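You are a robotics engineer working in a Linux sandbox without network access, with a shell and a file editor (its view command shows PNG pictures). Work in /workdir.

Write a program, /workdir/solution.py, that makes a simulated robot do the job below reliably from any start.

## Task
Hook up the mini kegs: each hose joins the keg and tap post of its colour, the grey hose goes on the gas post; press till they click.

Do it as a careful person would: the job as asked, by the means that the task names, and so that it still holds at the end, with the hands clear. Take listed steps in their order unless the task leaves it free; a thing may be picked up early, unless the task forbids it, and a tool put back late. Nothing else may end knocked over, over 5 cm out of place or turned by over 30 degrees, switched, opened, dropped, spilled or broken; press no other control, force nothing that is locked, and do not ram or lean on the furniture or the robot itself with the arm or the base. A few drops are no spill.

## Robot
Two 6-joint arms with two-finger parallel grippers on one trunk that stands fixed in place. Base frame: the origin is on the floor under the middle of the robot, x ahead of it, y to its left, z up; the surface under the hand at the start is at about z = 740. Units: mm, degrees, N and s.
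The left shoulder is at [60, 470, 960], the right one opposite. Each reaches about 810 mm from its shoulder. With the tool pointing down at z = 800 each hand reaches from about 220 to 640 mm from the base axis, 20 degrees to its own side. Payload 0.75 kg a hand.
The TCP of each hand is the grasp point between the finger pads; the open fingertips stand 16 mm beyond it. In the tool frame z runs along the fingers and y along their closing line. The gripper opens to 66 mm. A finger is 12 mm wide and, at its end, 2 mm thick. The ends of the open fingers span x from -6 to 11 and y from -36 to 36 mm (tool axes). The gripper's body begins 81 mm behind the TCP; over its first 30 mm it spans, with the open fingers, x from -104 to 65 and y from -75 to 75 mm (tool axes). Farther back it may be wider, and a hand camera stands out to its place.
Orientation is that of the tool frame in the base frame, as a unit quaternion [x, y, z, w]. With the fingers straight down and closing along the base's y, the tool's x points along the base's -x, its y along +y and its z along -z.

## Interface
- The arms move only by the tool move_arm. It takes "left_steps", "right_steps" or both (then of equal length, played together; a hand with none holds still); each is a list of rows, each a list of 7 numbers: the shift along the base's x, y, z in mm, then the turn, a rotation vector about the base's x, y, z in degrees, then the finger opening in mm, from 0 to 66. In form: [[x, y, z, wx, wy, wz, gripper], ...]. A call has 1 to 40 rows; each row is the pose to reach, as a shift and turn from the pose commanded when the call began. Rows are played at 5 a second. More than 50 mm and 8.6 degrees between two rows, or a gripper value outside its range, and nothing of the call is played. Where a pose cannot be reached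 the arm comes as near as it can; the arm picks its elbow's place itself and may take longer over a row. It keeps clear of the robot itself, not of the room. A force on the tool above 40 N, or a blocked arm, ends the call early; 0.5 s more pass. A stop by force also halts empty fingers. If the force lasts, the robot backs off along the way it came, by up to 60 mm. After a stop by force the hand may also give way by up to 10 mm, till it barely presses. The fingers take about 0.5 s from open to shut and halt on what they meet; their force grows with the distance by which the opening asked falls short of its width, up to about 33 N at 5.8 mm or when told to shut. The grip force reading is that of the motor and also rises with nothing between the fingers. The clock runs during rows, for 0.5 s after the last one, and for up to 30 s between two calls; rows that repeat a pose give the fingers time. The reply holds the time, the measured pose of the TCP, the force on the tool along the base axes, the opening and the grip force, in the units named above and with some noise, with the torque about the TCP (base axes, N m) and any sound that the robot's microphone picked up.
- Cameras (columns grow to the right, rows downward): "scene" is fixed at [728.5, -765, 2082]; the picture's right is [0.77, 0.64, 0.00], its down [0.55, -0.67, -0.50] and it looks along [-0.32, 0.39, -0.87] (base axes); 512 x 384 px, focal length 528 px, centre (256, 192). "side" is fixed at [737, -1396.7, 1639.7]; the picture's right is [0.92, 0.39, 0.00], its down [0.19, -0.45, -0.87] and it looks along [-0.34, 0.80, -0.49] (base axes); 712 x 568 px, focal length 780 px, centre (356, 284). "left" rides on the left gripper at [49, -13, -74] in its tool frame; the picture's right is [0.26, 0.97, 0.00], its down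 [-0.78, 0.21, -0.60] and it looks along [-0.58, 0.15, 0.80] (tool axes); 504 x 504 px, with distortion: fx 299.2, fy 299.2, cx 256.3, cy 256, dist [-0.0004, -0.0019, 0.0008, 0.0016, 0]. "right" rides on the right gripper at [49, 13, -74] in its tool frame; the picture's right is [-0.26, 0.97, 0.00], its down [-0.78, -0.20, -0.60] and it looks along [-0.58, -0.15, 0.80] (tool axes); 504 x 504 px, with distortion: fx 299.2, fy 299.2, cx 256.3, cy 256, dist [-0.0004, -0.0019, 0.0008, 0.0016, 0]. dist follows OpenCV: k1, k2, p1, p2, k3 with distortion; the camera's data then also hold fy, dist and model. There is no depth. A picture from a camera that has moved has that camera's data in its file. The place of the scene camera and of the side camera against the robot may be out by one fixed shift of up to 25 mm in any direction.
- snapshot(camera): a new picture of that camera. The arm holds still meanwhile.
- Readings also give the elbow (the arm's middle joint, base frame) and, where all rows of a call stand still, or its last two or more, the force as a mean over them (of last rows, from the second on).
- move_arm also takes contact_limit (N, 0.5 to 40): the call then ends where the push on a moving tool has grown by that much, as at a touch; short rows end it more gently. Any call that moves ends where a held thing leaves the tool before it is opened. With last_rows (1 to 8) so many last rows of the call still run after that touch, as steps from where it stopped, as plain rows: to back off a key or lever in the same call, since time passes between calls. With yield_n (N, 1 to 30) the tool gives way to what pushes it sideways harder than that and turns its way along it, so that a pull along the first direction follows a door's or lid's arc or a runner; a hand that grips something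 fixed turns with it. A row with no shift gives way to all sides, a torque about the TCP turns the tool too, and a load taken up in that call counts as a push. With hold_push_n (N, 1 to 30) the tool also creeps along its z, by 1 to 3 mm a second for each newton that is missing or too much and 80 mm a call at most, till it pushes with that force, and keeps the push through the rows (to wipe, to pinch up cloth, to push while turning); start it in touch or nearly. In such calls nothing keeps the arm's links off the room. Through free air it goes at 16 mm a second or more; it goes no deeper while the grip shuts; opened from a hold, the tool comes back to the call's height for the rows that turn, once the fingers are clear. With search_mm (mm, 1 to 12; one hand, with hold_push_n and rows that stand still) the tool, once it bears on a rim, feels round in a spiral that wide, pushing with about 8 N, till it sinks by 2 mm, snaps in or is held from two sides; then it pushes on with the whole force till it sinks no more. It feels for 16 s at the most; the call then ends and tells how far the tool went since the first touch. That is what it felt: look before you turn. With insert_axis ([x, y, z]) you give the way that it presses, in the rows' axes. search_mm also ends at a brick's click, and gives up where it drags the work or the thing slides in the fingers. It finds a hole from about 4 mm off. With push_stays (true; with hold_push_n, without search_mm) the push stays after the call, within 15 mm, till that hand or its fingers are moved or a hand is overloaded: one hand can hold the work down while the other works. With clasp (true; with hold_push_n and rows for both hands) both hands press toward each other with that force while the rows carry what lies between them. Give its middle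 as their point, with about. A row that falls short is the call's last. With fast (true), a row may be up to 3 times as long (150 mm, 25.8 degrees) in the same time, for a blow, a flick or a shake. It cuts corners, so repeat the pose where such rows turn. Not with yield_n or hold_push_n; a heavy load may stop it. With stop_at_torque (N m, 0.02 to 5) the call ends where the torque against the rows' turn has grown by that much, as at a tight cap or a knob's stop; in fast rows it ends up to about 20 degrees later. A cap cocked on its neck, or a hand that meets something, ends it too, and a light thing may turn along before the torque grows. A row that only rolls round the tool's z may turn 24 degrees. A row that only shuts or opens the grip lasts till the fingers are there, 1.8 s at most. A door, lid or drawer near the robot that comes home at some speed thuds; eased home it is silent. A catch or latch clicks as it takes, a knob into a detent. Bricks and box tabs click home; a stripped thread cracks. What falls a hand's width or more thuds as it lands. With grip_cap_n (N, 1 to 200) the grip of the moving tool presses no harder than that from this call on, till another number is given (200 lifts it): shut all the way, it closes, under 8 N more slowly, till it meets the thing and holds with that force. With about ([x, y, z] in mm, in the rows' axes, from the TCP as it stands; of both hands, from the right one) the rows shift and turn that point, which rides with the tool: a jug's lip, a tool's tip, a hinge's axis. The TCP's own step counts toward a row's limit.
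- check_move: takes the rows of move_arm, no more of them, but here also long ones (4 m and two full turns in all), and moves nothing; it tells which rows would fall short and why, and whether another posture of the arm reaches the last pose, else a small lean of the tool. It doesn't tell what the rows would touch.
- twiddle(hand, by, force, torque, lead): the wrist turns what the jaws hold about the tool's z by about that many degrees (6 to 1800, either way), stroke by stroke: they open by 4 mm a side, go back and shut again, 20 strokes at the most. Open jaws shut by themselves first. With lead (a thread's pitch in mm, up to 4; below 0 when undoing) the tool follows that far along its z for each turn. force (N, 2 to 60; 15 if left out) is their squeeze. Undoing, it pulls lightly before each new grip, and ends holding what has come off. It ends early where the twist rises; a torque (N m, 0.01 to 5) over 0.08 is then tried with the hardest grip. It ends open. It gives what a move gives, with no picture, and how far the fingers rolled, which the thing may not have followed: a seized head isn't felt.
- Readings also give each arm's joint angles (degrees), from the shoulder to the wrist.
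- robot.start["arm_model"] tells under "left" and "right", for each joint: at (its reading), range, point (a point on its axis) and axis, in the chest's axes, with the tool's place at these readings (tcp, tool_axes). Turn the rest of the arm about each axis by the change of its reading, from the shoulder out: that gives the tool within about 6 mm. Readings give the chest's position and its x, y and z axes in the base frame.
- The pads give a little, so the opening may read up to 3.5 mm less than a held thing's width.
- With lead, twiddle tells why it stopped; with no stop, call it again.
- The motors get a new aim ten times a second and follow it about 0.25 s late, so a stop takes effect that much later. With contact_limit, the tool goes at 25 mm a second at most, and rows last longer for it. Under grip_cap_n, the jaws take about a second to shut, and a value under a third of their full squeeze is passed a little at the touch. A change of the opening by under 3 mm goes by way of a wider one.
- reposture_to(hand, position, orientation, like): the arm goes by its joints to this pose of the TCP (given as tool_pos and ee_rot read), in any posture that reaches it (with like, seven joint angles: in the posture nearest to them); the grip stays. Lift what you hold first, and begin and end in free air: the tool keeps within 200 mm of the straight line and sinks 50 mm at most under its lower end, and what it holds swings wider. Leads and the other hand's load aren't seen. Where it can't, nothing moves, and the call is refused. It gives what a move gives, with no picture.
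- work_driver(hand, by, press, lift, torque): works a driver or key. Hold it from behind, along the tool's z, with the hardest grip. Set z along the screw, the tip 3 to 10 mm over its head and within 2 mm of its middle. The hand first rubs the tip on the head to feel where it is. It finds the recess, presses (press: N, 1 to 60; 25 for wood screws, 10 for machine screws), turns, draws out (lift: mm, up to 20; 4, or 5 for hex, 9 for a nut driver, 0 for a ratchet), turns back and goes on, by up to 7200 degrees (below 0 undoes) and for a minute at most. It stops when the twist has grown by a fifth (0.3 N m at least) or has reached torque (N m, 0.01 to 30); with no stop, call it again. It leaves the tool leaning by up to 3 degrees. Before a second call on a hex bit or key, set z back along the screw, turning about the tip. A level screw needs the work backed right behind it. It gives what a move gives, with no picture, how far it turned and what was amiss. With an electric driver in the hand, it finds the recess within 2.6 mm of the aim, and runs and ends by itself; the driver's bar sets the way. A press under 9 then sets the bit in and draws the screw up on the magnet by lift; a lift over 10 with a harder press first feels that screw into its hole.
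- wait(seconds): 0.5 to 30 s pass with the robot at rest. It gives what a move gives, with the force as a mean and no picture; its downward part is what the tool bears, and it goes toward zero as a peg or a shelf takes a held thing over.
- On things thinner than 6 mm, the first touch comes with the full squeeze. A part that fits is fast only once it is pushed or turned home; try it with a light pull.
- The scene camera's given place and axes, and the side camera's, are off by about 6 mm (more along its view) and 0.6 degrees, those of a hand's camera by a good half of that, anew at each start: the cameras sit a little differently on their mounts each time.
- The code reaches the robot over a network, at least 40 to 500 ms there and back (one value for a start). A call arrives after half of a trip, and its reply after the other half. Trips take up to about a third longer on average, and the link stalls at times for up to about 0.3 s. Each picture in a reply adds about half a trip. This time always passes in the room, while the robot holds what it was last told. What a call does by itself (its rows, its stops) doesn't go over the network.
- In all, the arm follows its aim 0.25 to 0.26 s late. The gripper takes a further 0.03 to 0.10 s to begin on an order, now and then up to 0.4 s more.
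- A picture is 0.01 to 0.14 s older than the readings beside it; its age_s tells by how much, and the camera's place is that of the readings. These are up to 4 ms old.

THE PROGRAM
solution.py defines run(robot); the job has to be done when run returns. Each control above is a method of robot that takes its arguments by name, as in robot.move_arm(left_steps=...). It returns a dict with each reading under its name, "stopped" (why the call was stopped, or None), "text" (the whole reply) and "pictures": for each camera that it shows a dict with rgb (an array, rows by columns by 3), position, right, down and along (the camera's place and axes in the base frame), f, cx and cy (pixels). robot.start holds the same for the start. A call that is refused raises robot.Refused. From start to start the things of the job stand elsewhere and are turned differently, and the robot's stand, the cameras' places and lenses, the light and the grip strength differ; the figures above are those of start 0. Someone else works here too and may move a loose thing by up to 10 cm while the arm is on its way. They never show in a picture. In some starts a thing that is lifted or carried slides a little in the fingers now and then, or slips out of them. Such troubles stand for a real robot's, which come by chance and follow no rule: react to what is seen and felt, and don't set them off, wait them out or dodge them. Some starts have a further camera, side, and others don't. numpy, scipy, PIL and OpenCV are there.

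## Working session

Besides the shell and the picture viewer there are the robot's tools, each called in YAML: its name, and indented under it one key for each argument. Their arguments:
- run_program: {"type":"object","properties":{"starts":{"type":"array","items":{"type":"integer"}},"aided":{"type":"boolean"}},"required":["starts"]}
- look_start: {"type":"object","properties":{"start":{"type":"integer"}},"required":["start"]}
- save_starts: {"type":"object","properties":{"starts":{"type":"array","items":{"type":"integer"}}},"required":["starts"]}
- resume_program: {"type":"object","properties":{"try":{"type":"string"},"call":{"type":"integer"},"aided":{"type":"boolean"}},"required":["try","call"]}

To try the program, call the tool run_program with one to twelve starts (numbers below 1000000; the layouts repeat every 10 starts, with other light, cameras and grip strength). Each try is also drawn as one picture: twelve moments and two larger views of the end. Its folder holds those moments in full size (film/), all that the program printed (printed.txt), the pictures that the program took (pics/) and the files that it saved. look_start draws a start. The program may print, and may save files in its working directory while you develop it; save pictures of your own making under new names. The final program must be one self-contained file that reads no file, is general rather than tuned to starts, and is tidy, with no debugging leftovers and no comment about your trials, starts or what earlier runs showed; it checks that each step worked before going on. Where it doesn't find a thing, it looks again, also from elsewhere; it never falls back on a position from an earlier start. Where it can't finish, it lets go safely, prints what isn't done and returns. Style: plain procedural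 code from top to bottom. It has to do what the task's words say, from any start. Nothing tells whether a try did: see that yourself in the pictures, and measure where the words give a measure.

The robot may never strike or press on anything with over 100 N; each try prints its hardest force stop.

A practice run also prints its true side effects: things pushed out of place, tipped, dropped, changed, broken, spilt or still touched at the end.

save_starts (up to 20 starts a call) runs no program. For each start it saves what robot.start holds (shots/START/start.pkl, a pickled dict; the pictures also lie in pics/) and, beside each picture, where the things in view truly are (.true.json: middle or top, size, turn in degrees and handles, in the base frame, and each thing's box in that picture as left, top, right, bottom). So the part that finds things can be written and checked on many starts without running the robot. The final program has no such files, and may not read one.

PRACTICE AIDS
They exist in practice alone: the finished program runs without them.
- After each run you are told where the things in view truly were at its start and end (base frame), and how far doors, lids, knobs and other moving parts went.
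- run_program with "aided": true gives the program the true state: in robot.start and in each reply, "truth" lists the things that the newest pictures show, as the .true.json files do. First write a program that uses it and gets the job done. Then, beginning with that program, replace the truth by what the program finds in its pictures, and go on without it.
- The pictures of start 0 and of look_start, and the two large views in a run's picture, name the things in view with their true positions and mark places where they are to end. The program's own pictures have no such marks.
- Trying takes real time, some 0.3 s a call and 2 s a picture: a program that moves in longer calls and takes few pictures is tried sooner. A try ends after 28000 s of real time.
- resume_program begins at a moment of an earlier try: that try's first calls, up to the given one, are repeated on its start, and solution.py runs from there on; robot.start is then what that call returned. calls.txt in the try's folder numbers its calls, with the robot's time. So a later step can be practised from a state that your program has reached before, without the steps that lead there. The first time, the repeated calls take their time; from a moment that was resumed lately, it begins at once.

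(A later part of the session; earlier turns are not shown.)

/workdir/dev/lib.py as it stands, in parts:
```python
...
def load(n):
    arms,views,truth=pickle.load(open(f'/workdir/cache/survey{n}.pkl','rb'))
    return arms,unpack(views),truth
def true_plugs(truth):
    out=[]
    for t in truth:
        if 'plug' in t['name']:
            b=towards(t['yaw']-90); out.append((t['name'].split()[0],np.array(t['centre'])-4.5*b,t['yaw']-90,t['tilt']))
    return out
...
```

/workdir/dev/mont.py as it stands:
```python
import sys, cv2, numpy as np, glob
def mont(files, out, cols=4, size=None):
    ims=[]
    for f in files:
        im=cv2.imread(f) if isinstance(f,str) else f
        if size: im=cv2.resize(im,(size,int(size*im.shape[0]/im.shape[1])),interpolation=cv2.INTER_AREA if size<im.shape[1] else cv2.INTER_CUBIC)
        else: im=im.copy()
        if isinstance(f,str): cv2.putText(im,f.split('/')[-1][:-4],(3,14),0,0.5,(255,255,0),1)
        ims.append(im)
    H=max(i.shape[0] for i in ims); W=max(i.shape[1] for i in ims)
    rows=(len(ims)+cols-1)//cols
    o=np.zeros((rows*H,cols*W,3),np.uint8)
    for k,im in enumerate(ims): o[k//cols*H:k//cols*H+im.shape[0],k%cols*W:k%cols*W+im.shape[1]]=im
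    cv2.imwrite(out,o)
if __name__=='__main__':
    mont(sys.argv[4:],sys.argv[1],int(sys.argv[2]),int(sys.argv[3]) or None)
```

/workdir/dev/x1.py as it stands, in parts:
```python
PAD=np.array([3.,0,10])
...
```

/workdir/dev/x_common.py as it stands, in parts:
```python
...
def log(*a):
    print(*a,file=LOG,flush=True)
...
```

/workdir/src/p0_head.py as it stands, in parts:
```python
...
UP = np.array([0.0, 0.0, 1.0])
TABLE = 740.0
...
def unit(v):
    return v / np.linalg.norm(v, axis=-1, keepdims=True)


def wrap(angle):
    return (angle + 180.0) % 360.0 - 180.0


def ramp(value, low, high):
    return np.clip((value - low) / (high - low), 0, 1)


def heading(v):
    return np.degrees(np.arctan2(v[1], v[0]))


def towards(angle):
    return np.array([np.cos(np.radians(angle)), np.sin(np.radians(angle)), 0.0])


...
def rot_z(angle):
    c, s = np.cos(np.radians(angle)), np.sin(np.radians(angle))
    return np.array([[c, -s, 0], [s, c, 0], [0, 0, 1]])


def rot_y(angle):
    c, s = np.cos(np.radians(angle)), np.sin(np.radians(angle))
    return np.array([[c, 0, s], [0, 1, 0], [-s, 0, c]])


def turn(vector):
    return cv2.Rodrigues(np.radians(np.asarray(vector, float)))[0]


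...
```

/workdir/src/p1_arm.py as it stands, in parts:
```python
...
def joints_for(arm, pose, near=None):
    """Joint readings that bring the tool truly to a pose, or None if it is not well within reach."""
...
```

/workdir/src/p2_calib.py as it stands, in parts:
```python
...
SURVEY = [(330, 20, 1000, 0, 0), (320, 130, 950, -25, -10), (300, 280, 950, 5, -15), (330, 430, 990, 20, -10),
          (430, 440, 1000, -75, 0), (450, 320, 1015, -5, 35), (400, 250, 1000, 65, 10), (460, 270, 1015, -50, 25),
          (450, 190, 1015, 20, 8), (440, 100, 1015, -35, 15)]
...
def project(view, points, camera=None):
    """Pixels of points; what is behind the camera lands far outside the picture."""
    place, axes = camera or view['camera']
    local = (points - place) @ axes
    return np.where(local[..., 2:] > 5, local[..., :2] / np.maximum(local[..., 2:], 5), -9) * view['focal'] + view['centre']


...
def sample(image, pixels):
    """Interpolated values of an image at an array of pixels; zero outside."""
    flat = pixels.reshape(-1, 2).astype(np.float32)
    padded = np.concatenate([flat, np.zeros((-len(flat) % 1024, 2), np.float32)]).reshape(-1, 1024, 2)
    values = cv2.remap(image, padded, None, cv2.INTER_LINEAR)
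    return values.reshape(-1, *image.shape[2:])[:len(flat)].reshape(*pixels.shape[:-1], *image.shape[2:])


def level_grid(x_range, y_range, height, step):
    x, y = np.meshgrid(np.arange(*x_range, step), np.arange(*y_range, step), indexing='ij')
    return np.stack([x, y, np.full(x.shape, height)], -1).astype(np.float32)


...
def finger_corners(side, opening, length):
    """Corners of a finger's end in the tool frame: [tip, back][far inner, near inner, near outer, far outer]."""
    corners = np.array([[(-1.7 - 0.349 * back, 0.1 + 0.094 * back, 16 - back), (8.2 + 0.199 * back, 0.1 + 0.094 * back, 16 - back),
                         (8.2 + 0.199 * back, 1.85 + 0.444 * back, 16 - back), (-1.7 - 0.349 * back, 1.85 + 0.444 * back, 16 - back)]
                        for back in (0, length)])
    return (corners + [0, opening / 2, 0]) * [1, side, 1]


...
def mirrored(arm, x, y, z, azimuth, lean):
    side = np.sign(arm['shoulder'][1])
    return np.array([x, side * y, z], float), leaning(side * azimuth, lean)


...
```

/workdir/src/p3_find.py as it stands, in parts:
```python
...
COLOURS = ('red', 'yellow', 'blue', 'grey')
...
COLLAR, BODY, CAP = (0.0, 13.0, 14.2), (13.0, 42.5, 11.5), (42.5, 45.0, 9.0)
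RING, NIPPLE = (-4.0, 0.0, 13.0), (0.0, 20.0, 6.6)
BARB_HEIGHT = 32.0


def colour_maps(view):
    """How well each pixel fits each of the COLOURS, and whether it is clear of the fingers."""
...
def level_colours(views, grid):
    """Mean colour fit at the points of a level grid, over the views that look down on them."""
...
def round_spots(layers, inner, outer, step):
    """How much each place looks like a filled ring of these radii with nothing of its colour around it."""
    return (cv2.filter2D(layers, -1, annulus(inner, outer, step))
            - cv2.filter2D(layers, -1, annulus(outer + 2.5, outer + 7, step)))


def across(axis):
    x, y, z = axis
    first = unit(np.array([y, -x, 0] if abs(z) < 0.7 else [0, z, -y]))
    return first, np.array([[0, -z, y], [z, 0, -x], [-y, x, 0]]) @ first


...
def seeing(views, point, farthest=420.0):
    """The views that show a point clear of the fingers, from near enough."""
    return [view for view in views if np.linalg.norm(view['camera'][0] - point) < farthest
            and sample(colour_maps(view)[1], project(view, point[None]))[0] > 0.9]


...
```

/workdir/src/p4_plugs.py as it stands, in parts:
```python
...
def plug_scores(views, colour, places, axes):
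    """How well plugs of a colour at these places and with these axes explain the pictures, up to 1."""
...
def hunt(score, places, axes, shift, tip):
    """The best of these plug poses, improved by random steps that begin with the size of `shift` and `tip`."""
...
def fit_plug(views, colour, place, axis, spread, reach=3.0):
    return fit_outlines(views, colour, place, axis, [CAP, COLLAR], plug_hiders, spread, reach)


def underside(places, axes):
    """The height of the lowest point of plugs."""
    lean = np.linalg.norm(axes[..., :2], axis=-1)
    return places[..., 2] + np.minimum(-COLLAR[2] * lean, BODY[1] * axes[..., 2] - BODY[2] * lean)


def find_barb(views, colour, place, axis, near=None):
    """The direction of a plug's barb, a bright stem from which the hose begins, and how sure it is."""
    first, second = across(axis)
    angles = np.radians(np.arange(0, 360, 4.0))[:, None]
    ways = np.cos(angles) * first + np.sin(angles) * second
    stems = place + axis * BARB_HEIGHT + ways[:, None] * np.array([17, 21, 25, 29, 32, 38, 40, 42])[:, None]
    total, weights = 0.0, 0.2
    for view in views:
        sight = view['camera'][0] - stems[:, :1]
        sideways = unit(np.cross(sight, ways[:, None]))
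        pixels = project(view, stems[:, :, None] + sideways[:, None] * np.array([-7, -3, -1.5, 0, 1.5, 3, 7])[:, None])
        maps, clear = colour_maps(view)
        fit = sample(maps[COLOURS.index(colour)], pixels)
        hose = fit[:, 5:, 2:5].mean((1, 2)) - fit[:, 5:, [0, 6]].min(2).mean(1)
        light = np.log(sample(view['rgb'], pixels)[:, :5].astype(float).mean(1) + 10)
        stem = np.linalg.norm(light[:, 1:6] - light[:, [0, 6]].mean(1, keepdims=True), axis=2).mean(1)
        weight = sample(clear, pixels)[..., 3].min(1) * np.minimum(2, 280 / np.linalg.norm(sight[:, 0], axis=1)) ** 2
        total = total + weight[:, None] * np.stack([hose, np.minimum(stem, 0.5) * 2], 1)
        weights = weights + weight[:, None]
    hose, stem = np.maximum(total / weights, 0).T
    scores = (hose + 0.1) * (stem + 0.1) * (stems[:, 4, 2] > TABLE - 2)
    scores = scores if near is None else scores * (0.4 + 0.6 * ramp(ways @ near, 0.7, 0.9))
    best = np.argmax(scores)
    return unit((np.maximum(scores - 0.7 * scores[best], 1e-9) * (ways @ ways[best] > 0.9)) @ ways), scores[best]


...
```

```bash
cd /workdir; grep -v "^go\|^rel\|^grip\|EXTRA" runs/013_start5/dbg.txt | cut -c1-170; python - <<'E'
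exec(open('/workdir/dev/lib.py').read())
arms,views,truth=load(0)
a=arms['left']; print({k:a[k] for k in ('upper','fore','tool','crank','shoulder')}, a['mount'])
E
```

```text
===== left red 45 25
refit [ 1.3 -0.7  0.1] 0.9841269841269841
  settle [  4.4  -1.2 -25.2] [ 1.  -1.6  3.5] [-0.1 -0.3  0.3]
  settle [  1.   -1.6 -26.5] [ 0.7  2.4 -0.2] [-3.  -0.5 -0.3] [-0.6 -0.8 -0.6] [ 0.   0.  -0.4]
  settle [  0.1  -4.6 -13.5] [ 1.7  3.6 -1.2] [-1.1 -0.3  4. ] [-1.1 -1.8  2.7] [ 0.5 -0.2  2. ] [ 0.1  0.2 -4.4] [-0.1  0.3  0. ]
   TRUTH [538.0, -41.0, 971.0] 41.0 tilt 0
   in dp [ 1.4 -0.8 20.3] rot [-0.1 -0.6 -0.1] F [1.1 0.1 2.1] None
   (0, 0, 0) dp [ 1.5 -2.   6.9] rot [-0.2 -1.2  0.1] F [ 1.  -0.4  6.2] None
   (0, 0, 6) dp [ 1.6 -1.9  4.1] rot [-0.3 -1.4 -0. ] F [ 6.5  0.5 13.6] None
   (0, 0, 12) dp [ 1.3 -1.9  3.7] rot [-0.4 -1.3  0. ] F [-1.8 -0.2 13.6] None
   (0, 0, 18) dp [ 0.5 -1.9  0.5] rot [-0.3 -1.   0.1] F [12.3  1.6 21.5] None
   (0, 0, 23) dp [-1.2 -2.  -5. ] rot [-0.5  0.2  0.2] F [-3.9  1.6 19.6] snap
   TRUTH [538.0, -43.0, 941.0] 41.0 tilt 1
   relax dp [-0.8 -1.9 -5.2] rot [-0.5 -0.2  0.3] F [-12.8  -0.2  -0.2] None
   pull dp [-0.8 -2.  -5.1] rot [-0.5 -0.2  0.3] F [-11.7  -1.1  -6. ] None
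   TRUTH [538.0, -43.0, 941.0] 41.0 tilt 1
   TRUTH [538.0, -43.0, 941.0] 41.0 tilt 1
===== left yellow 30 25
refit [-1.  -0.4 -0.2] 0.975
  settle [  1.4  -0.6 -24.3] [-0.3 -5.   3.9] [ 0.3 -0.3 -0.5] [-0.2  0.1 -0.1]
  settle [  0.3  -0.3 -30.5] [-0.6 -2.9  1.1] [-1.1 -0.7  0.6] [-0.2  0.3 -0.1]
  settle [  3.4  -0.6 -14.7] [-1.2 -0.2 -2.1] [ 1.6 -0.2 -0.5] [-0.4  0.4 -1.3] [0.2 0.2 0.4]
   TRUTH [541.0, 86.0, 967.0] 43.0 tilt 0
   in dp [ 1.2  0.5 16.3] rot [ 0.  -0.6  0.1] F [1.3 0.4 8.2] None
   (0, 0, 0) dp [ 2.9 -1.6  8.8] rot [ 0.1 -1.6  0.1] F [-3.1 -0.4 12.1] None
   (0, 0, 6) dp [ 2.8 -1.8  6.7] rot [ 0.1 -1.4 -0. ] F [-0.3  0.  14.2] None
   (0, 0, 12) dp [ 2.5 -1.9  6.2] rot [ 0.2 -1.5  0.1] F [-4.4 -0.3 15.7] None
   (0, 0, 18) dp [-0.3 -2.  -3.9] rot [ 0.1 -0.2  0.3] F [ 0.4 -1.3 20.1] snap
   TRUTH [538.0, 87.0, 940.0] 43.0 tilt 0
   relax dp [-0.3 -2.1 -4.1] rot [ 0.1 -0.2  0.2] F [3.  0.2 8.6] None
   pull dp [-0.3 -2.1 -4. ] rot [ 0.1 -0.2  0.2] F [-11.1  -1.1  -4.3] None
   TRUTH [538.0, 87.0, 940.0] 43.0 tilt 0
   TRUTH [538.0, 86.0, 941.0] 43.0 tilt 0
===== left blue 15 23
refit [ 1.9  6.  -0.1] 0.9746835443037974
  settle [  3.2   4.8 -22.8] [ 0.5 -0.6  0.6] [ 0.4 -0.1  0.1]
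  settle [  0.5  -0.6 -29.4] [ 1.2 -1.   1. ] [0.5 1.  0.9] [-0.1 -0.1  0.3]
  settle [  3.9  -1.3 -17.4] [-1.5  1.1 -4.1] [-0.1  0.5  4.8] [0.8 0.1 1.2] [-1.   0.3 -2.5] [-1.  -0.4 -1.3] [ 0.   0.4 -0. ]
   TRUTH [540.0, 218.0, 966.0] 60.0 tilt 1
   in dp [-1.   0.6 13.8] rot [-0.3 -0.5  0.4] F [5.9 0.8 3.9] None
   (0, 0, 0) dp [-0.2  0.8  6.4] rot [-0.4 -1.1  0.4] F [1.3 0.7 8.7] None
   (0, 0, 6) dp [-0.2  0.6  5.7] rot [-0.5 -1.1  0.4] F [-3.5  0.7 10.8] None
   (0, 0, 12) dp [-0.4  0.8  4.4] rot [-0.3 -0.9  0.5] F [ 2.5  0.5 17.7] None
   (0, 0, 18) dp [-0.8  0.8 -0.8] rot [-0.4 -0.4  0.6] F [ 6.9  0.7 17.3] snap
   TRUTH [539.0, 218.0, 941.0] 61.0 tilt 1
   relax dp [-0.6  0.5 -0.9] rot [-0.2 -0.3  0.6] F [ 1.1 -0.1  2.5] None
   pull dp [-0.6  0.5 -0.8] rot [-0.3 -0.4  0.5] F [ 5.8  0.7 -2.1] None
   TRUTH [539.0, 218.0, 941.0] 61.0 tilt 1
   TRUTH [539.0, 218.0, 941.0] 60.0 tilt 1
===== right red 20 23
refit [ 1.4  2.  -0. ] 0.9125
  settle [  2.4   1.5 -20.9] [ 0.6 -0.8 -0. ] [-0.4 -0.  -0. ]
  settle [  0.6  -0.8 -30. ] [1.1 0.8 1.7] [2.2 0.3 1.6] [-0.4 -1.6  0.1] [-0.4  0.3  0.3] [ 0.2 -0.1  0.2]
  settle [  5.1   2.8 -16.6] [-2.4 -0.3  0.5] [-0.3 -0.6  3.2] [ 1.1 -0.4  1. ] [ 1.9 -0.6  0.2] [-0.7 -0.3 -1.6] [-0.4  0.1 -0.2]
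   TRUTH [533.0, -172.0, 871.0] -49.0 tilt 1
   in dp [ 0.8 -1.4 17.4] rot [-0.4 -0.3  0.3] F [ 0.2 -0.2  2.4] None
   (0, 0, 0) dp [2.2 0.3 8.3] rot [-0.4 -0.9  0.1] F [-2.6  1.1 11. ] None
   (0, 0, 6) dp [2.6 0.2 7.7] rot [-0.4 -1.1  0. ] F [-6.2  1.3 15.4] None
   (0, 0, 12) dp [2.6 0.5 7.5] rot [-0.5 -1.   0. ] F [-7.4  0.5 18.7] None
   (0, 0, 18) dp [ 0.5  0.2 -1.1] rot [-0.3 -0.3 -0.3] F [ 2.6 -0.5 19.6] snap
   TRUTH [531.0, -173.0, 844.0] -49.0 tilt 0
   relax dp [ 0.3  0.3 -2.3] rot [-0.3 -0.  -0.3] F [-5.9  1.2 -0.4] None
   pull dp [ 0.2  0.3 -2.3] rot [-0.4  0.  -0.3] F [-5.7 -0.4 -5.4] None
   TRUTH [531.0, -173.0, 845.0] -49.0 tilt 0
   TRUTH [531.0, -173.0, 845.0] -49.0 tilt 0
===== right yellow 0 22
refit [ 2.5  1.7 -0.1] 0.8717948717948718
  settle [  0.4   0.4 -20.6] [ 1.9 -0.3  1.6] [ 0.5 -0.5  0. ]
  settle [  1.9  -0.3 -28.4] [ 0.  -0.7  0.9] [ 0.1  0.4 -0.3]
  settle [  7.    1.8 -17.9] [-1.9 -0.6  0.6] [-1.8  0.9  3.2] [ 1.3 -0.1 -0.7] [-0.8 -0.9 -1. ] [ 0.6  0.  -1.7] [ 0. -0. -0.]
   TRUTH [527.0, -311.0, 870.0] -90.0 tilt 0
   in dp [ 1.2  0.4 15.2] rot [-0.  -0.6 -0. ] F [2.6 0.7 2.8] None
   (0, 0, 0) dp [2.8 0.7 7. ] rot [ 0.  -1.1 -0.3] F [-1.3 -1.  10.9] None
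   (0, 0, 6) dp [2.9 1.  5.3] rot [ 0.  -1.1  0.1] F [-3.6 -1.5 16.1] None
   (0, 0, 12) dp [2.2 1.1 0.4] rot [ 0.  -0.8  0. ] F [ 1.4  0.7 17.3] snap
   TRUTH [530.0, -310.0, 845.0] -90.0 tilt 0
   relax dp [2.1 1.3 0.6] rot [ 0.  -0.8  0. ] F [-6.9 -2.9  3.8] None
   pull dp [2.  1.3 0.7] rot [-0.2 -0.6 -0. ] F [-5.6 -1.7 -4.3] None
   TRUTH [530.0, -310.0, 845.0] -90.0 tilt 0
   TRUTH [530.0, -310.0, 845.0] -90.0 tilt 0
{'upper': np.float64(305.8770014237749), 'fore': np.float64(299.9747656053755), 'tool': np.float64(199.72894131797725), 'crank': np.float64(11.224908080975666), 'shoulder': array([ 60. , 469.9, 960.1])} (array([ 49.8, -13.4, -74.6]), array([[ 0.3, -0.8, -0.6],
       [ 1. ,  0.2,  0.2],
       [-0. , -0.6,  0.8]]))
```

```bash
cd /workdir; cat > dev/t14.py <<'E'
exec(open('/workdir/dev/lib.py').read())
arms,views,truth=load(0); arm=arms['left']; v0=[v for v in views if v['hand']=='left'][0]; arm['error']=np.zeros(12)
clear=cv2.erode(colour_maps(v0)[1],np.ones((41,41)),borderValue=0)
G=level_grid((240,490),(-560,570),768,20).reshape(-1,3).astype(float)
imp=np.where(np.abs(G[:,1])<420,1,.4)*np.where((G[:,0]>270)&(G[:,0]<470),1,.5)
def cam(s):
    p,R=mirrored(arm,*s); return p+R@arm['mount'][0],R@arm['mount'][1]
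def vis(s):
    c=cam(s); out=[]
    for m in (1,-1):
        P=G*[1,m,1]; ok=sample(clear,project(v0,P,c))>.9; d=c[0]-P; n=np.linalg.norm(d,axis=1)
        out.append((ok*ramp(n,480,330)*ramp(d[:,2]/n,.55,.8),d/n[:,None]*[1,m,1]))
    return out
def score(S):
    V=[x for s in S for x in vis(s)]; w=np.array([v[0] for v in V]); d=np.array([v[1] for v in V])
    ang=np.degrees(np.arccos(np.clip(np.einsum('anj,bnj->abn',d,d),-1,1)))
    pair=(np.minimum(w[:,None],w[None])*ramp(ang,5,25)).max((0,1))
    return (imp*(pair+.3*w.max(0)+.25*np.minimum(w.sum(0),3))).sum()/imp.sum(),(imp*(pair>.4)).sum()/imp.sum(),(imp*(w.max(0)>.3)).sum()/imp.sum()
def ok(s):
    q=joints_for(arm,mirrored(arm,*s))
    return q is not None and q[2]>45 and q[4]<112 and 270<=s[0]<=400 and s[1]>=40 and 985<=s[2]<=1060 and abs(s[3])<=100 and -25<=s[4]<=20
rng=np.random.default_rng(1)
for N in (3,4):
  best=None
  for rep in range(3):
    S=np.array([[350,y,1000,0,0] for y in np.linspace(90,420,N)],float); sc=score(S)
    for it in range(2500):
        T=S.copy(); k=rng.integers(N); T[k]+=rng.normal(size=5)*[20,30,15,30,8]*rng.choice([.3,1,3])
        T=np.round(T/5)*5
        if ok(T[k]):
            t=score(T)
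            if t[0]>sc[0]: S,sc=T,t
    print(N,np.round(sc,2).tolist(),S.astype(int).tolist())
print(score(np.array(SURVEY)))
E
python dev/t14.py
```

```text
3 [1.31, 0.73, 0.83] [[365, 90, 990, 10, -15], [325, 220, 985, -30, -5], [340, 335, 985, -85, -15]]
3 [1.42, 0.76, 0.87] [[350, 75, 985, -20, -15], [395, 200, 985, 90, -25], [315, 285, 990, -80, -20]]
3 [1.37, 0.73, 0.96] [[395, 110, 985, 55, -25], [330, 200, 985, -20, -10], [395, 325, 985, -15, -25]]
4 [1.64, 0.88, 0.93] [[400, 95, 985, 75, -25], [355, 225, 985, -15, -15], [390, 240, 985, 75, -25], [290, 330, 985, -95, -15]]
4 [1.64, 0.87, 0.97] [[295, 85, 985, -15, 0], [375, 165, 985, -75, -25], [345, 310, 985, -85, -25], [315, 430, 985, -45, 5]]
4 [1.63, 0.89, 0.96] [[295, 75, 990, -15, 0], [375, 145, 985, -80, -20], [370, 320, 990, 60, -25], [340, 405, 985, -50, 0]]
(np.float64(1.6586139169481091), np.float64(0.80884241423592), np.float64(0.9860576041093377))
```

```bash
cd /workdir; python - <<'E'
s=open('src/p4_plugs.py').read()
old=s[s.index('def find_barb('):]
new='''def find_barb(views, colour, place, axis):
    """The direction of a plug's barb, a bright and streaky stem at which the hose begins, and how sure it is."""
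    first, second = across(axis)
    angles = np.radians(np.arange(0, 360, 4.0))[:, None]
    ways = np.cos(angles) * first + np.sin(angles) * second
    stems = place + axis * BARB_HEIGHT + ways[:, None] * np.array([17, 21, 25, 29, 32, 38, 40])[:, None]
    offsets = np.array([-7, -3.6, -2.4, -1.2, 0, 1.2, 2.4, 3.6, 7])[:, None]
    total, weights = 0.0, 0.2
    for view in views:
        sight = view['camera'][0] - stems[:, 0]
        pixels = project(view, stems[:, :, None] + unit(np.cross(sight, ways))[:, None, None] * offsets)
        maps, clear = colour_maps(view)
        light = np.log(sample(view['rgb'], pixels[:, :5]) + 10.0)
        white = light.min(3).mean(1)
        cues = [ramp(white[:, 2:7].max(1) - white[:, [0, 8]].max(1), 0, 0.8),
                ramp(np.abs(np.diff(light.mean((1, 3))[:, 1:8], 2)).mean(1), 0, 0.25),
                sample(maps[COLOURS.index(colour)], pixels[:, 5:, 3:6]).mean((1, 2)),
                sample(maps[:3].max(0), pixels[:, :5, 3:6]).mean((1, 2))]
        weight = sample(clear, pixels[..., 4, :]).min(1) * np.minimum(2, 280 / np.linalg.norm(sight, axis=1)) ** 2
        total, weights = total + weight * np.array(cues), weights + weight
    bright, streaky, hose, coloured = total / weights
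    scores = (bright + 0.05) * (streaky + 0.05) * (hose + 0.5) * (1.1 - coloured)
    scores *= ramp(stems[:, 4, 2], TABLE - 6, TABLE) + 1e-3
    best = np.argmax(scores)
    return unit((np.maximum(scores - 0.6 * scores[best], 0) * (ways @ ways[best] > 0.9)) @ ways), scores[best]


def middle(plug):
    return plug['place'] + 22 * plug['axis']


def gap(plug, other):
    return np.linalg.norm(middle(plug) - middle(other))


def plug_near(views, colour, spot):
    """The plug that fits best near a patch of its colour, which may be its cap or its collar."""
    views = sorted(seeing(views, spot, 480), key=lambda view: np.linalg.norm(view['camera'][0] - spot))[:4]
    if not views:
        return None
    axes = np.array([rot_z(azimuth) @ rot_y(tilt) @ UP for tilt in (3, 22, 45, 70, 92) for azimuth in range(0, 360, 20)] * 2)
    places = spot - axes * np.repeat([44, 6.5], len(axes) // 2)[:, None]
    places[:, 2] += np.maximum(TABLE - underside(places, axes), 0 if spot[2] > TABLE + 50 else -100)

    def score(places, axes):
        height = underside(places, axes) - TABLE
        return plug_scores(views, colour, places, axes) - 0.1 * ramp(height, 6, 25) - 0.4 * ramp(height, -2, -15)

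    place, axis, likeness = hunt(score, places, axes, 4.0, 10.0)
    if likeness < 0.2:
        return None
    place, axis, quality = fit_plug(views, colour, place, axis, (5, 5, 5, 12, 12))
    barb, sure = find_barb(views, colour, place, axis)
    merit = likeness * quality * (0.7 + 0.3 * ramp(sure, 0.03, 0.2)) * ramp(place[0], 200, 240)
    return dict(colour=colour, place=place, axis=axis, barb=barb, views=views, merit=merit)


def find_plugs(views, wanted, solids, y_range=(-640, 640)):
    """The loose plugs in some views, at most as many of each colour as `wanted` says."""
    grids = np.array([level_grid((210, 660), y_range, TABLE + height, 2.5) for height in (16, 44)])
    spots = np.array([round_spots(level_colours(views, grid), -5, 9, 2.5) for grid in grids])
    plugs = []
    for colour, count in wanted.items():
        left, found, tries = spots[..., COLOURS.index(colour)], [], 0
        while left.max() > 0.08 and tries < count + 4 and sum(plug['merit'] > 0.35 for plug in found) < count:
            spot = grids[np.unravel_index(np.argmax(left), left.shape)].astype(float)
            left[np.linalg.norm(grids - spot, axis=-1) < 20] = 0
            if clearance(spot[None], solids) < 4:
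                continue
            plug, tries = plug_near(views, colour, spot), tries + 1
            if plug and plug['merit'] > 0.13 and clearance(middle(plug)[None], solids) > 4:
                if all(plug['merit'] > other['merit'] or gap(plug, other) > 30 for other in found):
                    found = [other for other in found if gap(plug, other) > 30] + [plug]
                if plug['merit'] > 0.35:
                    left[np.linalg.norm(grids - middle(plug), axis=-1) < 36] = 0
        plugs += sorted(found, key=lambda plug: -plug['merit'])[:count]
    return plugs


def fit_in_hand(view, held):
    """Where a plug that may have slid or swung sits between the fingers, in the tool frame; None if not seen."""
    colour_maps(view)
    (place, axes), camera = view['tool'], view['camera']
    views = [dict(view, camera=(axes.T @ (camera[0] - place), axes.T @ camera[1]))]
    trials = [(rot_y(swing), slide) for swing in range(-120, 121, 10) for slide in range(-16, 17, 4)]
    places = np.array([PAD + swing @ (held['place'] + slide * held['axis'] - PAD) for swing, slide in trials])

    def score(places, axes):
        return plug_scores(views, held['colour'], places, axes) + 0.2 * ramp(axes @ held['axis'], 0, 1)

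    place, axis, _ = hunt(score, places, np.array([swing @ held['axis'] for swing, _ in trials]),
                          np.array([2.5, 0.2, 2.5]), np.array([5, 0.5, 5]))
    place, axis, quality = fit_plug(views, held['colour'], place * [1, 0, 1], unit(axis * [1, 0, 1]), (5, 1, 5, 2, 8))
    barb = turn(np.degrees(np.cross(held['axis'], axis))) @ held['barb']
    return dict(held, place=place, axis=axis, barb=unit(barb - (barb @ axis) * axis), quality=quality) if quality > 0.45 else None
'''
s=s.replace(old,new)
open('src/p4_plugs.py','w').write(s)
s=open('src/p3_find.py').read()
s=s.replace("BARB_HEIGHT = 32.0\n","BARB_HEIGHT = 32.0\nPAD = np.array([3.0, 0.0, 10.0])  # where the fingers bear best, in the tool frame\n")
open('src/p3_find.py','w').write(s)
E
cat > src/p5_plan.py <<'E'

# ---------------------------------------------------------------- keeping clear
# A solid is a box with a rounded rim: its middle, its axes, its half sizes and the radius added around its z.

def rod(foot, axis, length, radius):
    return np.array([*(foot + axis * length / 2), *across(axis)[0], *across(axis)[1], *axis, 0, 0, length / 2, radius])


def block(centre, axes, half):
    return np.array([*centre, *axes.T.ravel(), half[0] - 8, half[1] - 8, half[2], 8])


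def clearance(points, solids):
    """The least distance of some points from some solids; below zero where they reach into one."""
    axes = solids[:, 3:12].reshape(-1, 3, 3)
    local = np.abs(axes @ points.T - axes @ solids[:, :3, None]) - solids[:, 12:15, None]
    side = np.hypot(np.maximum(local[:, 0], 0), np.maximum(local[:, 1], 0)) - solids[:, 15:]
    return np.min(np.hypot(np.maximum(side, 0), np.maximum(local[:, 2], 0)) + np.minimum(np.maximum(side, local[:, 2]), 0))


def row_axes(posts):
    """Level axes of the row of posts: away from the robot, from the taps to the kegs, up."""
    return rot_z(heading(posts['keg', 'blue'] - posts['tap', 'grey']) - 90)


def fixed_solids(posts):
    """Kegs, manifold, posts and gas bottle, placed by the posts, and the robot's own platform."""
    axes, flat = row_axes(posts), np.array([1, 1, 0])
    taps = np.array([place for (kind, _), place in posts.items() if kind == 'tap']) * flat + TABLE * UP
    kegs = np.array([place for (kind, _), place in posts.items() if kind == 'keg']) * flat + TABLE * UP
    length = np.ptp(taps @ axes[:, 1]) / 2 + 42
    bottle = posts['tap', 'grey'] * flat + TABLE * UP + axes @ [47, -116, 0]
    return np.array([block(taps.mean(0) + 35 * UP, axes, (25, length, 35)), rod(bottle, UP, 125, 38), rod(bottle, UP, 215, 24),
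                     block([0, 0, TABLE + 115], np.eye(3), (205, 600, 28))]
                    + [rod(keg, UP, height, radius) for keg in kegs for height, radius in ((118, 56), (135, 46), (166, 33))]
                    + [rod(place - 15 * UP, UP, 15, RING[2]) for place in posts.values()]
                    + [rod(place, UP, NIPPLE[1], NIPPLE[2]) for place in posts.values()])


def plug_solids(plug):
    """A plug's barb with the start of its hose, its collar and its body."""
    return np.array([rod(plug['place'] + BARB_HEIGHT * plug['axis'], plug['barb'], 40, 4),
                     rod(plug['place'], plug['axis'], COLLAR[1], COLLAR[2]), rod(plug['place'], plug['axis'], CAP[1], BODY[2])])


def box_points(low, high, step=22.0):
    grid = np.stack(np.meshgrid(*[np.linspace(a, b, int((b - a) / step) + 2) for a, b in zip(low, high)]), -1).reshape(-1, 3)
    return grid[np.any((grid == low) | (grid == high), axis=1)]


def finger_points(opening):
    corners = np.array([finger_corners(side, opening, length)[1] for side in (-1, 1) for length in (0, 5, 11, 18, 26, 36, 48, 62, 78)])
    return np.concatenate([corners, (corners + corners[:, [1, 0, 3, 2]])[:, ::2] / 2], 1).reshape(-1, 3)


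# The hand behind its fingers: rail, camera, bracket and motor.
HAND = np.concatenate([box_points((-20, -75, -100), (20, 75, -75)), box_points((40, -32, -95), (62, 32, -72)),
                       box_points((-104, -30, -140), (-45, 30, -100), 35), box_points((-40, -30, -200), (25, 30, -110), 45)])
OPENING = 45.0
FINGERS = finger_points(OPENING)


def arm_points(arm, q, pose):
    """Points on the hand behind its fingers and on the underside of the forearm."""
    wrist = pose[0] - arm['tool'] * pose[1][:, 2]
    elbow = arm['shoulder'] + arm['upper'] * (rot_z(arm['sign'] * q[0]) @ rot_y(q[1] + arm['crank']))[:, 2]
    return np.concatenate([pose[0] + HAND @ pose[1].T, np.linspace(wrist, elbow, 10)[:7] - 35 * UP])


def retreat(pose, distance):
    """The pose from which the fingers come down on a plug, and to which they leave it."""
    return pose[0] + distance * unit(UP - pose[1][:, 2]), pose[1]


def pose_cost(arm, pose, solids):
    """How awkward it is to bring the open fingers to a pose; infinite if out of reach or if anything is in the way."""
    joints, above = joints_for(arm, pose), joints_for(arm, retreat(pose, 60))
    if joints is None or above is None:
        return np.inf
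    body, fingers = arm_points(arm, joints, pose), pose[0] + FINGERS @ pose[1].T
    lift = retreat(pose, 1)[0] - pose[0]
    near = solids[np.linalg.norm(solids[:, :2] - pose[0][:2], axis=1) < 330]
    room = min(body[:, 2].min() - TABLE, clearance(np.concatenate([body, body + 55 * lift]), solids))
    tight = clearance(np.concatenate([fingers, fingers + 20 * lift, fingers + 45 * lift]), near) if len(near) else 99
    low = fingers[:, 2].min() - TABLE
    if room < 5 or tight < 1 or low < 0.5:
        return np.inf
    bend = min(joints[2], above[2]) - arm['crank']
    return (3 * ramp(room, 22, 5) ** 2 + 3 * ramp(tight, 9, 1) ** 2 + ramp(low, 5, 0) + 2 * ramp(bend, 45, 16) ** 2
            + ramp(abs(joints[4]), 30, 5) + ramp(abs(joints[5]), 90, 170) * 0.5 + ramp(abs(joints[3]), 35, 90) * 0.7)


# ---------------------------------------------------------------- choosing what to do

# Ways to hold a plug: how far above its mouth, the lean of the fingers against its axis, and what that costs.
HOLDS = [(24, -20, 0.5), (23, 0, 0.0), (24, 15, 0.0), (25, 30, 0.1), (25, 45, 0.3), (25, 58, 1.0),
         (9, 45, 2.0), (8, 55, 2.2), (7, 70, 2.6), (7, 90, 3.0), (7, -90, 3.5), (7, -70, 3.5), (8, -55, 3.5), (9, -45, 3.5)]


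def is_upright(plug):
    return plug['axis'][2] > 0.8


def grasp_pose(plug, grasp):
    """The tool pose of a grasp, and how the plug then sits in the tool frame."""
    height, lean, azimuth, side = grasp
    first = plug['barb'] if is_upright(plug) else unit(plug['axis'] * plug['axis'][2] - UP)
    frame = np.array([first, np.cross(plug['axis'], first), plug['axis']]).T @ rot_z(azimuth)
    level = frame @ rot_y(180 - lean)
    axes = turn(frame[:, 0] * side) @ level
    held = dict(colour=plug['colour'], axis=level.T @ plug['axis'], barb=level.T @ plug['barb'],
                width=2 * (BODY if height > COLLAR[1] else COLLAR)[2])
    held['place'] = PAD - height * held['axis']
    return (plug['place'] + (height + abs(side) / 8) * plug['axis'] - axes @ PAD, axes), held


def grasps(plug):
    """The grasps that leave a plug's barb free, each with its cost."""
    found = []
    for height, lean, cost in HOLDS:
        for azimuth in range(0, 360, 15):
            (_, axes), held = grasp_pose(plug, (height, lean, azimuth, 0))
            if axes[2, 2] > -0.4:
                continue
            shut = finger_points(held['width'])
            swept = np.concatenate([shut, (shut + FINGERS) / 2, FINGERS, FINGERS - 12 * held['axis'] * axes[2, 2]])
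            room = clearance(swept, plug_solids(held)[:1])
            if room > 0.5:
                found += [((height, lean, azimuth, side), cost + 2 * ramp(room, 7, 0) ** 2 + (abs(side) / 15) ** 2)
                          for side in ((0, -12, 12, -24, 24) if is_upright(plug) and height > COLLAR[1] else (0,))]
    return sorted(found, key=lambda item: item[1])


def upright_pose(held, spot, azimuth):
    """The tool pose that stands a held plug on a spot with its barb towards `azimuth`."""
    axes = rot_z(azimuth) @ np.array([held['barb'], np.cross(held['axis'], held['barb']), held['axis']])
    return spot - axes @ held['place'], axes


def obstacles(work, without=None):
    plugs = [plug for plug in [*work['plugs'], *work['seated'].values()] if plug is not without]
    return np.concatenate([work['fixed'], *map(plug_solids, plugs)])


def without_post(solids, post):
    return solids[(np.linalg.norm(solids[:, :2] - post[:2], axis=1) > 8) | (solids[:, 2] < post[2] - 12)]


def barb_cost(work, key, barb):
    """A hose should leave its post to the front, and keep off the posts that are still free."""
    end = work['posts'][key] + 55 * barb
    free = [place for other, place in work['posts'].items() if other != key and other not in work['seated']]
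    return (1.2 * ramp(barb @ row_axes(work['posts'])[:, 0], -0.6, 0.8)
            + sum(2 * ramp(np.linalg.norm((end - place)[:2]), 60, 30) for place in free))


def best_seat(work, arm, held, key, memo):
    """The cost of the best way to put a held plug on a post, and the barb's azimuth for it."""
    post, solids = work['posts'][key], without_post(obstacles(work), work['posts'][key])
    offset = heading(upright_pose(held, post, 0)[1][:, 1])
    hold = (arm['hand'], key, *np.round([*held['place'], *held['axis']], 2))
    if hold not in memo:
        memo[hold] = [(way, pose_cost(arm, upright_pose(held, post, way - offset), solids)) for way in range(0, 360, 15)]
    return min([(cost + barb_cost(work, key, towards(way - offset)), way - offset) for way, cost in memo[hold] if cost < np.inf],
               default=(np.inf, 0))


def picks(work, plug):
    """The possible picks of a plug, best first: cost, arm, grasp and how it then sits in the hand."""
    solids, found = obstacles(work, plug), []
    for grasp, cost in grasps(plug):
        if found and cost > min(pick[0] for pick in found) + 4.5:
            break
        pose, held = grasp_pose(plug, grasp)
        failed = sum(np.linalg.norm(pose[0] - place) < 25 and np.trace(pose[1].T @ axes) > 2.8 for place, axes in work['failed'])
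        found += [(total + 2 * failed, arm, grasp, held) for arm in work['arms'].values()
                  if (total := cost + pose_cost(arm, pose, solids)) < np.inf]
    return sorted(found, key=lambda pick: pick[0])


def post_for(work, plug):
    """The post that a loose plug belongs on: of a hose's two plugs, the one further along the row goes to the keg."""
    free = [key for key in work['posts'] if key[1] == plug['colour'] and key not in work['seated']]
    twins = [other for other in work['plugs'] if other['colour'] == plug['colour'] and other is not plug]
    if len(free) == 2 and twins:
        return 'keg' if (middle(plug) - middle(twins[0])) @ row_axes(work['posts'])[:, 1] > 0 else 'tap', plug['colour']
    return min(free, key=lambda key: np.linalg.norm(work['posts'][key] - middle(plug)))


def drag_cost(work, plug, spot):
    """The cost of taking a plug so far that its hose drags the other end along."""
    ends = [other for other in [*work['plugs'], *work['seated'].values()] if other['colour'] == plug['colour'] and other is not plug]
    return sum(4 * ramp(np.linalg.norm(middle(other) - spot), 490, 640) for other in ends)


def free_spots(work, plug, key):
    """Open places on the table where a plug can be stood for a better grasp, best first, each with its cost."""
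    post, axes = work['posts'][key], row_axes(work['posts'])
    spots = (post * [1, 1, 0] + TABLE * UP) + level_grid((-190, -120), (-300, 301), 0, 20).reshape(-1, 3) @ axes.T
    others = [middle(other) + 15 * other['barb'] for other in work['plugs'] if other is not plug]
    hoses = sum(level_colours(plug['views'], (spots + 3 * UP + 12 * towards(angle))[None].astype(np.float32))[0].max(1)
                for angle in range(0, 360, 45))
    costs = [np.linalg.norm(spot - plug['place']) / 200 + np.linalg.norm((spot - post)[:2]) / 300 + drag_cost(work, plug, spot)
             + 3 * ramp(spot[0], 345, 300) + sum(6 * ramp(np.linalg.norm((spot - other)[:2]), 95, 45) for other in others)
             for spot in spots] + np.minimum(hoses, 1.5)
    return [(costs[k], spots[k]) for k in np.argsort(costs)]


def best_stand(work, arm, held, plug, key, spots):
    """The cost of the best way to stand a held plug on the table, the spot and the barb's azimuth for it."""
    solids, best = obstacles(work, plug), (np.inf, None, 0)
    shoulder = work['arms']['left' if key[0] == 'keg' else 'right']['shoulder']
    for cost, spot in spots:
        inward = heading(unit(shoulder - spot) - 0.5 * row_axes(work['posts'])[:, 0])
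        for change, extra in ((0, 0), (-30, 0.3), (30, 0.3), (180, 1), (-60, 1.2), (60, 1.2), (150, 1.4), (210, 1.4)):
            if cost + extra < best[0]:
                total = cost + extra + pose_cost(arm, upright_pose(held, spot + 2 * UP, inward + change), solids)
                best = min(best, (total, spot, inward + change), key=lambda item: item[0])
    return best


def plan_plug(work, plug, memo):
    """The cheapest way to get on with one plug: straight to its post, or to a better place on the table."""
    key, options = post_for(work, plug), picks(work, plug)
    waits = plug['colour'] == 'grey' and any(other['colour'] != 'grey' for other in work['plugs'])
    jobs = [dict(cost=cost + best_seat(work, arm, held, key, memo)[0], arm=arm, grasp=grasp, stand=False)
            for cost, arm, grasp, held in options if not waits]
    if min([job['cost'] for job in jobs], default=np.inf) > 3.5:
        spots = free_spots(work, plug, key)[:60:6]
        jobs += [dict(cost=cost + 3 + 2 * work['stood'].count(key) + 0.5 * best_stand(work, arm, held, plug, key, spots)[0],
                      arm=arm, grasp=grasp, stand=True) for cost, arm, grasp, held in options[:10]]
    job = min(jobs, key=lambda job: job['cost'], default=dict(cost=np.inf))
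    depth = (work['posts'][key] - middle(plug)) @ row_axes(work['posts'])[:, 0]
    begun = any(other[1] == plug['colour'] for other in work['seated'])
    crowds = any(gap(plug, other) < 75 for other in work['plugs'] if other is not plug)
    order = depth / 80 + drag_cost(work, plug, work['posts'][key]) - 2.0 * begun + waits * (3 if crowds else 50)
    return dict(job, plug=plug, key=key, rank=job['cost'] + order)


def choose_job(work):
    memo = {}
    return min([plan_plug(work, plug, memo) for plug in work['plugs']], key=lambda job: job['rank'], default=None)
E
cat > dev/t15.py <<'E'
exec(open('/workdir/dev/lib.py').read())
res=pickle.load(open('/workdir/cache/found.pkl','rb'))
for n in map(int,sys.argv[1:]):
    arms,views,truth=load(n); posts=res[n][1]
    work=dict(arms=arms,posts=posts,fixed=fixed_solids(posts),seated={},failed=[],stood=[])
    t=time.time()
    work['plugs']=find_plugs(views,dict(red=2,yellow=2,blue=2,grey=1),work['fixed'])
    tp=true_plugs(truth)
    errs=[min([(np.linalg.norm(middle(p)-x[1]),wrap(heading(p['barb'])-x[2])) for x in tp if x[0]==p['colour']]) for p in work['plugs']]
    print('start',n,round(time.time()-t,1),len(errs),np.abs(errs).max(0),'merit %.2f'%min(p['merit'] for p in work['plugs']))
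    for step in range(12):
        t=time.time(); job=choose_job(work)
        if job is None: break
        if job['cost']==np.inf: print('  STUCK',[(p['colour'],middle(p)) for p in work['plugs']]); break
        p=job['plug']; pose,held=grasp_pose(p,job['grasp']); key=job['key']
        s='  %.1fs %-17s %-5s %-18s cost %.1f'%(time.time()-t,' '.join(key),job['arm']['hand'],job['grasp'],job['cost'])
        if job['stand']:
            c,spot,az=best_stand(work,job['arm'],held,p,key,free_spots(work,p,key)[:60:6])
            print(s,'STAND',p['place'][:2],'%.0f'%heading(p['barb']),'->',spot[:2],'%.0f'%wrap(az)); p.update(place=spot,axis=UP,barb=towards(az)); work['stood'].append(key)
        else:
            c,az=best_seat(work,job['arm'],held,key,{})
            print(s,'seat %.1f barb %.0f->%.0f drag %.1f'%(c,heading(p['barb']),wrap(az),drag_cost(work,p,posts[key])))
            work['plugs']=[q for q in work['plugs'] if q is not p]; work['seated'][key]=dict(p,place=posts[key],axis=UP,barb=towards(az))
E
python dev/t15.py 0 1 2 3 4
```

```text
start 0 2.4 7 [5.5 4. ] merit 0.28
  9.3s tap red           right (23, 0, 0, 0)      cost 0.1 seat 0.1 barb 68->135 drag 0.0
  9.2s keg yellow        left  (24, 15, 195, 0)   cost 0.5 seat 0.1 barb -115->135 drag 0.3
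  7.8s tap yellow        right (24, 15, 195, 0)   cost 0.3 seat 0.0 barb -58->150 drag 0.0
  5.8s keg red           left  (25, 30, 165, -12) cost 2.9 seat 1.1 barb 146->150 drag 0.0
  4.5s tap blue          right (25, 30, 45, -12)  cost 3.1 seat 0.3 barb 69->-135 drag 0.0
  2.6s keg blue          left  (25, 30, 15, 0)    cost 0.4 seat 0.1 barb 28->-135 drag 0.0
  1.8s tap grey          right (23, 0, 165, 0)    cost 0.0 seat 0.0 barb -37->165 drag 0.0
start 1 2.5 7 [9.1 4.6] merit 0.41
  10.1s keg red           left  (25, 30, 180, 0)   cost 0.8 seat 0.3 barb 73->135 drag 0.0
  10.2s tap red           right (24, 15, 195, 0)   cost 0.3 seat 0.0 barb 92->-180 drag 0.0
  10.2s keg blue          left  (23, 0, 195, 0)    cost 0.0 seat 0.0 barb 56->-135 drag 0.4
  7.0s tap blue          right (24, 15, 195, 0)   cost 0.0 seat 0.0 barb 151->135 drag 0.0
  5.0s tap yellow        right (23, 0, 195, 0)    cost 0.1 seat 0.0 barb 141->135 drag 1.5
  3.3s keg yellow        left  (25, 30, 30, 0)    cost 0.8 seat 0.1 barb 177->-120 drag 0.0
  1.9s tap grey          right (23, 0, 345, 0)    cost 0.2 seat 0.1 barb -32->135 drag 0.0
start 2 2.8 7 [5.7 1.7] merit 0.42
  11.1s tap blue          right (24, 15, 195, 0)   cost 0.2 seat 0.0 barb 158->150 drag 0.0
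  8.5s keg blue          left  (25, 30, 195, 0)   cost 0.7 seat 0.0 barb -172->135 drag 0.0
  6.3s keg red           left  (25, 30, 180, 0)   cost 0.6 seat 0.0 barb -85->135 drag 0.0
  5.2s tap red           right (25, 45, 165, -12) cost 1.9 seat 0.2 barb -70->-180 drag 0.0
  3.9s tap yellow        right (23, 0, 345, 0)    cost 0.0 seat 0.0 barb -4->135 drag 1.5
  2.3s keg yellow        left  (25, 30, 15, 0)    cost 0.7 seat 0.2 barb -162->-120 drag 0.0
  2.0s tap grey          right (23, 0, 345, 0)    cost 0.0 seat 0.0 barb -8->135 drag 0.0
start 3 2.9 7 [6.5 4.2] merit 0.27
  12.5s keg blue          left  (24, 15, 195, 0)   cost 0.5 seat 0.0 barb -15->135 drag 0.4
  8.1s tap blue          right (23, 0, 150, 0)    cost 0.5 seat 0.0 barb -87->150 drag 0.0
  7.7s tap red           right (25, 30, 195, 0)   cost 0.4 seat 0.0 barb 115->150 drag 2.0
  5.3s keg red           left  (25, 45, 15, 0)    cost 1.7 seat 0.9 barb 176->-75 drag 0.0
  4.4s tap yellow        right (23, 0, 165, 0)    cost 0.1 seat 0.0 barb -51->135 drag 1.4
  2.8s keg yellow        left  (25, 30, 195, 0)   cost 1.0 seat 0.0 barb -121->135 drag 0.0
  1.5s tap grey          right (24, 15, 195, 0)   cost 0.1 seat 0.0 barb 146->135 drag 0.0
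start 4 2.4 7 [4.  0.9] merit 0.31
  9.8s tap blue          right (23, 0, 180, 0)    cost 0.0 seat 0.0 barb 119->150 drag 0.0
  10.4s keg blue          left  (25, 30, 165, 0)   cost 0.3 seat 0.0 barb -129->135 drag 0.0
  6.5s tap red           right (23, 0, 180, 0)    cost 0.0 seat 0.0 barb 156->135 drag 0.0
  5.7s keg red           right (25, 45, 165, 0)   cost 0.9 seat 0.0 barb -83->-150 drag 0.0
  4.4s tap yellow        right (24, -20, 0, 0)    cost 0.6 seat 0.1 barb -10->120 drag 0.0
  2.3s keg yellow        right (25, 58, 330, 0)   cost 2.8 seat 1.1 barb 73->90 drag 0.0
  1.4s tap grey          right (24, 15, 195, 12)  cost 1.3 seat 0.0 barb 120->135 drag 0.0
```

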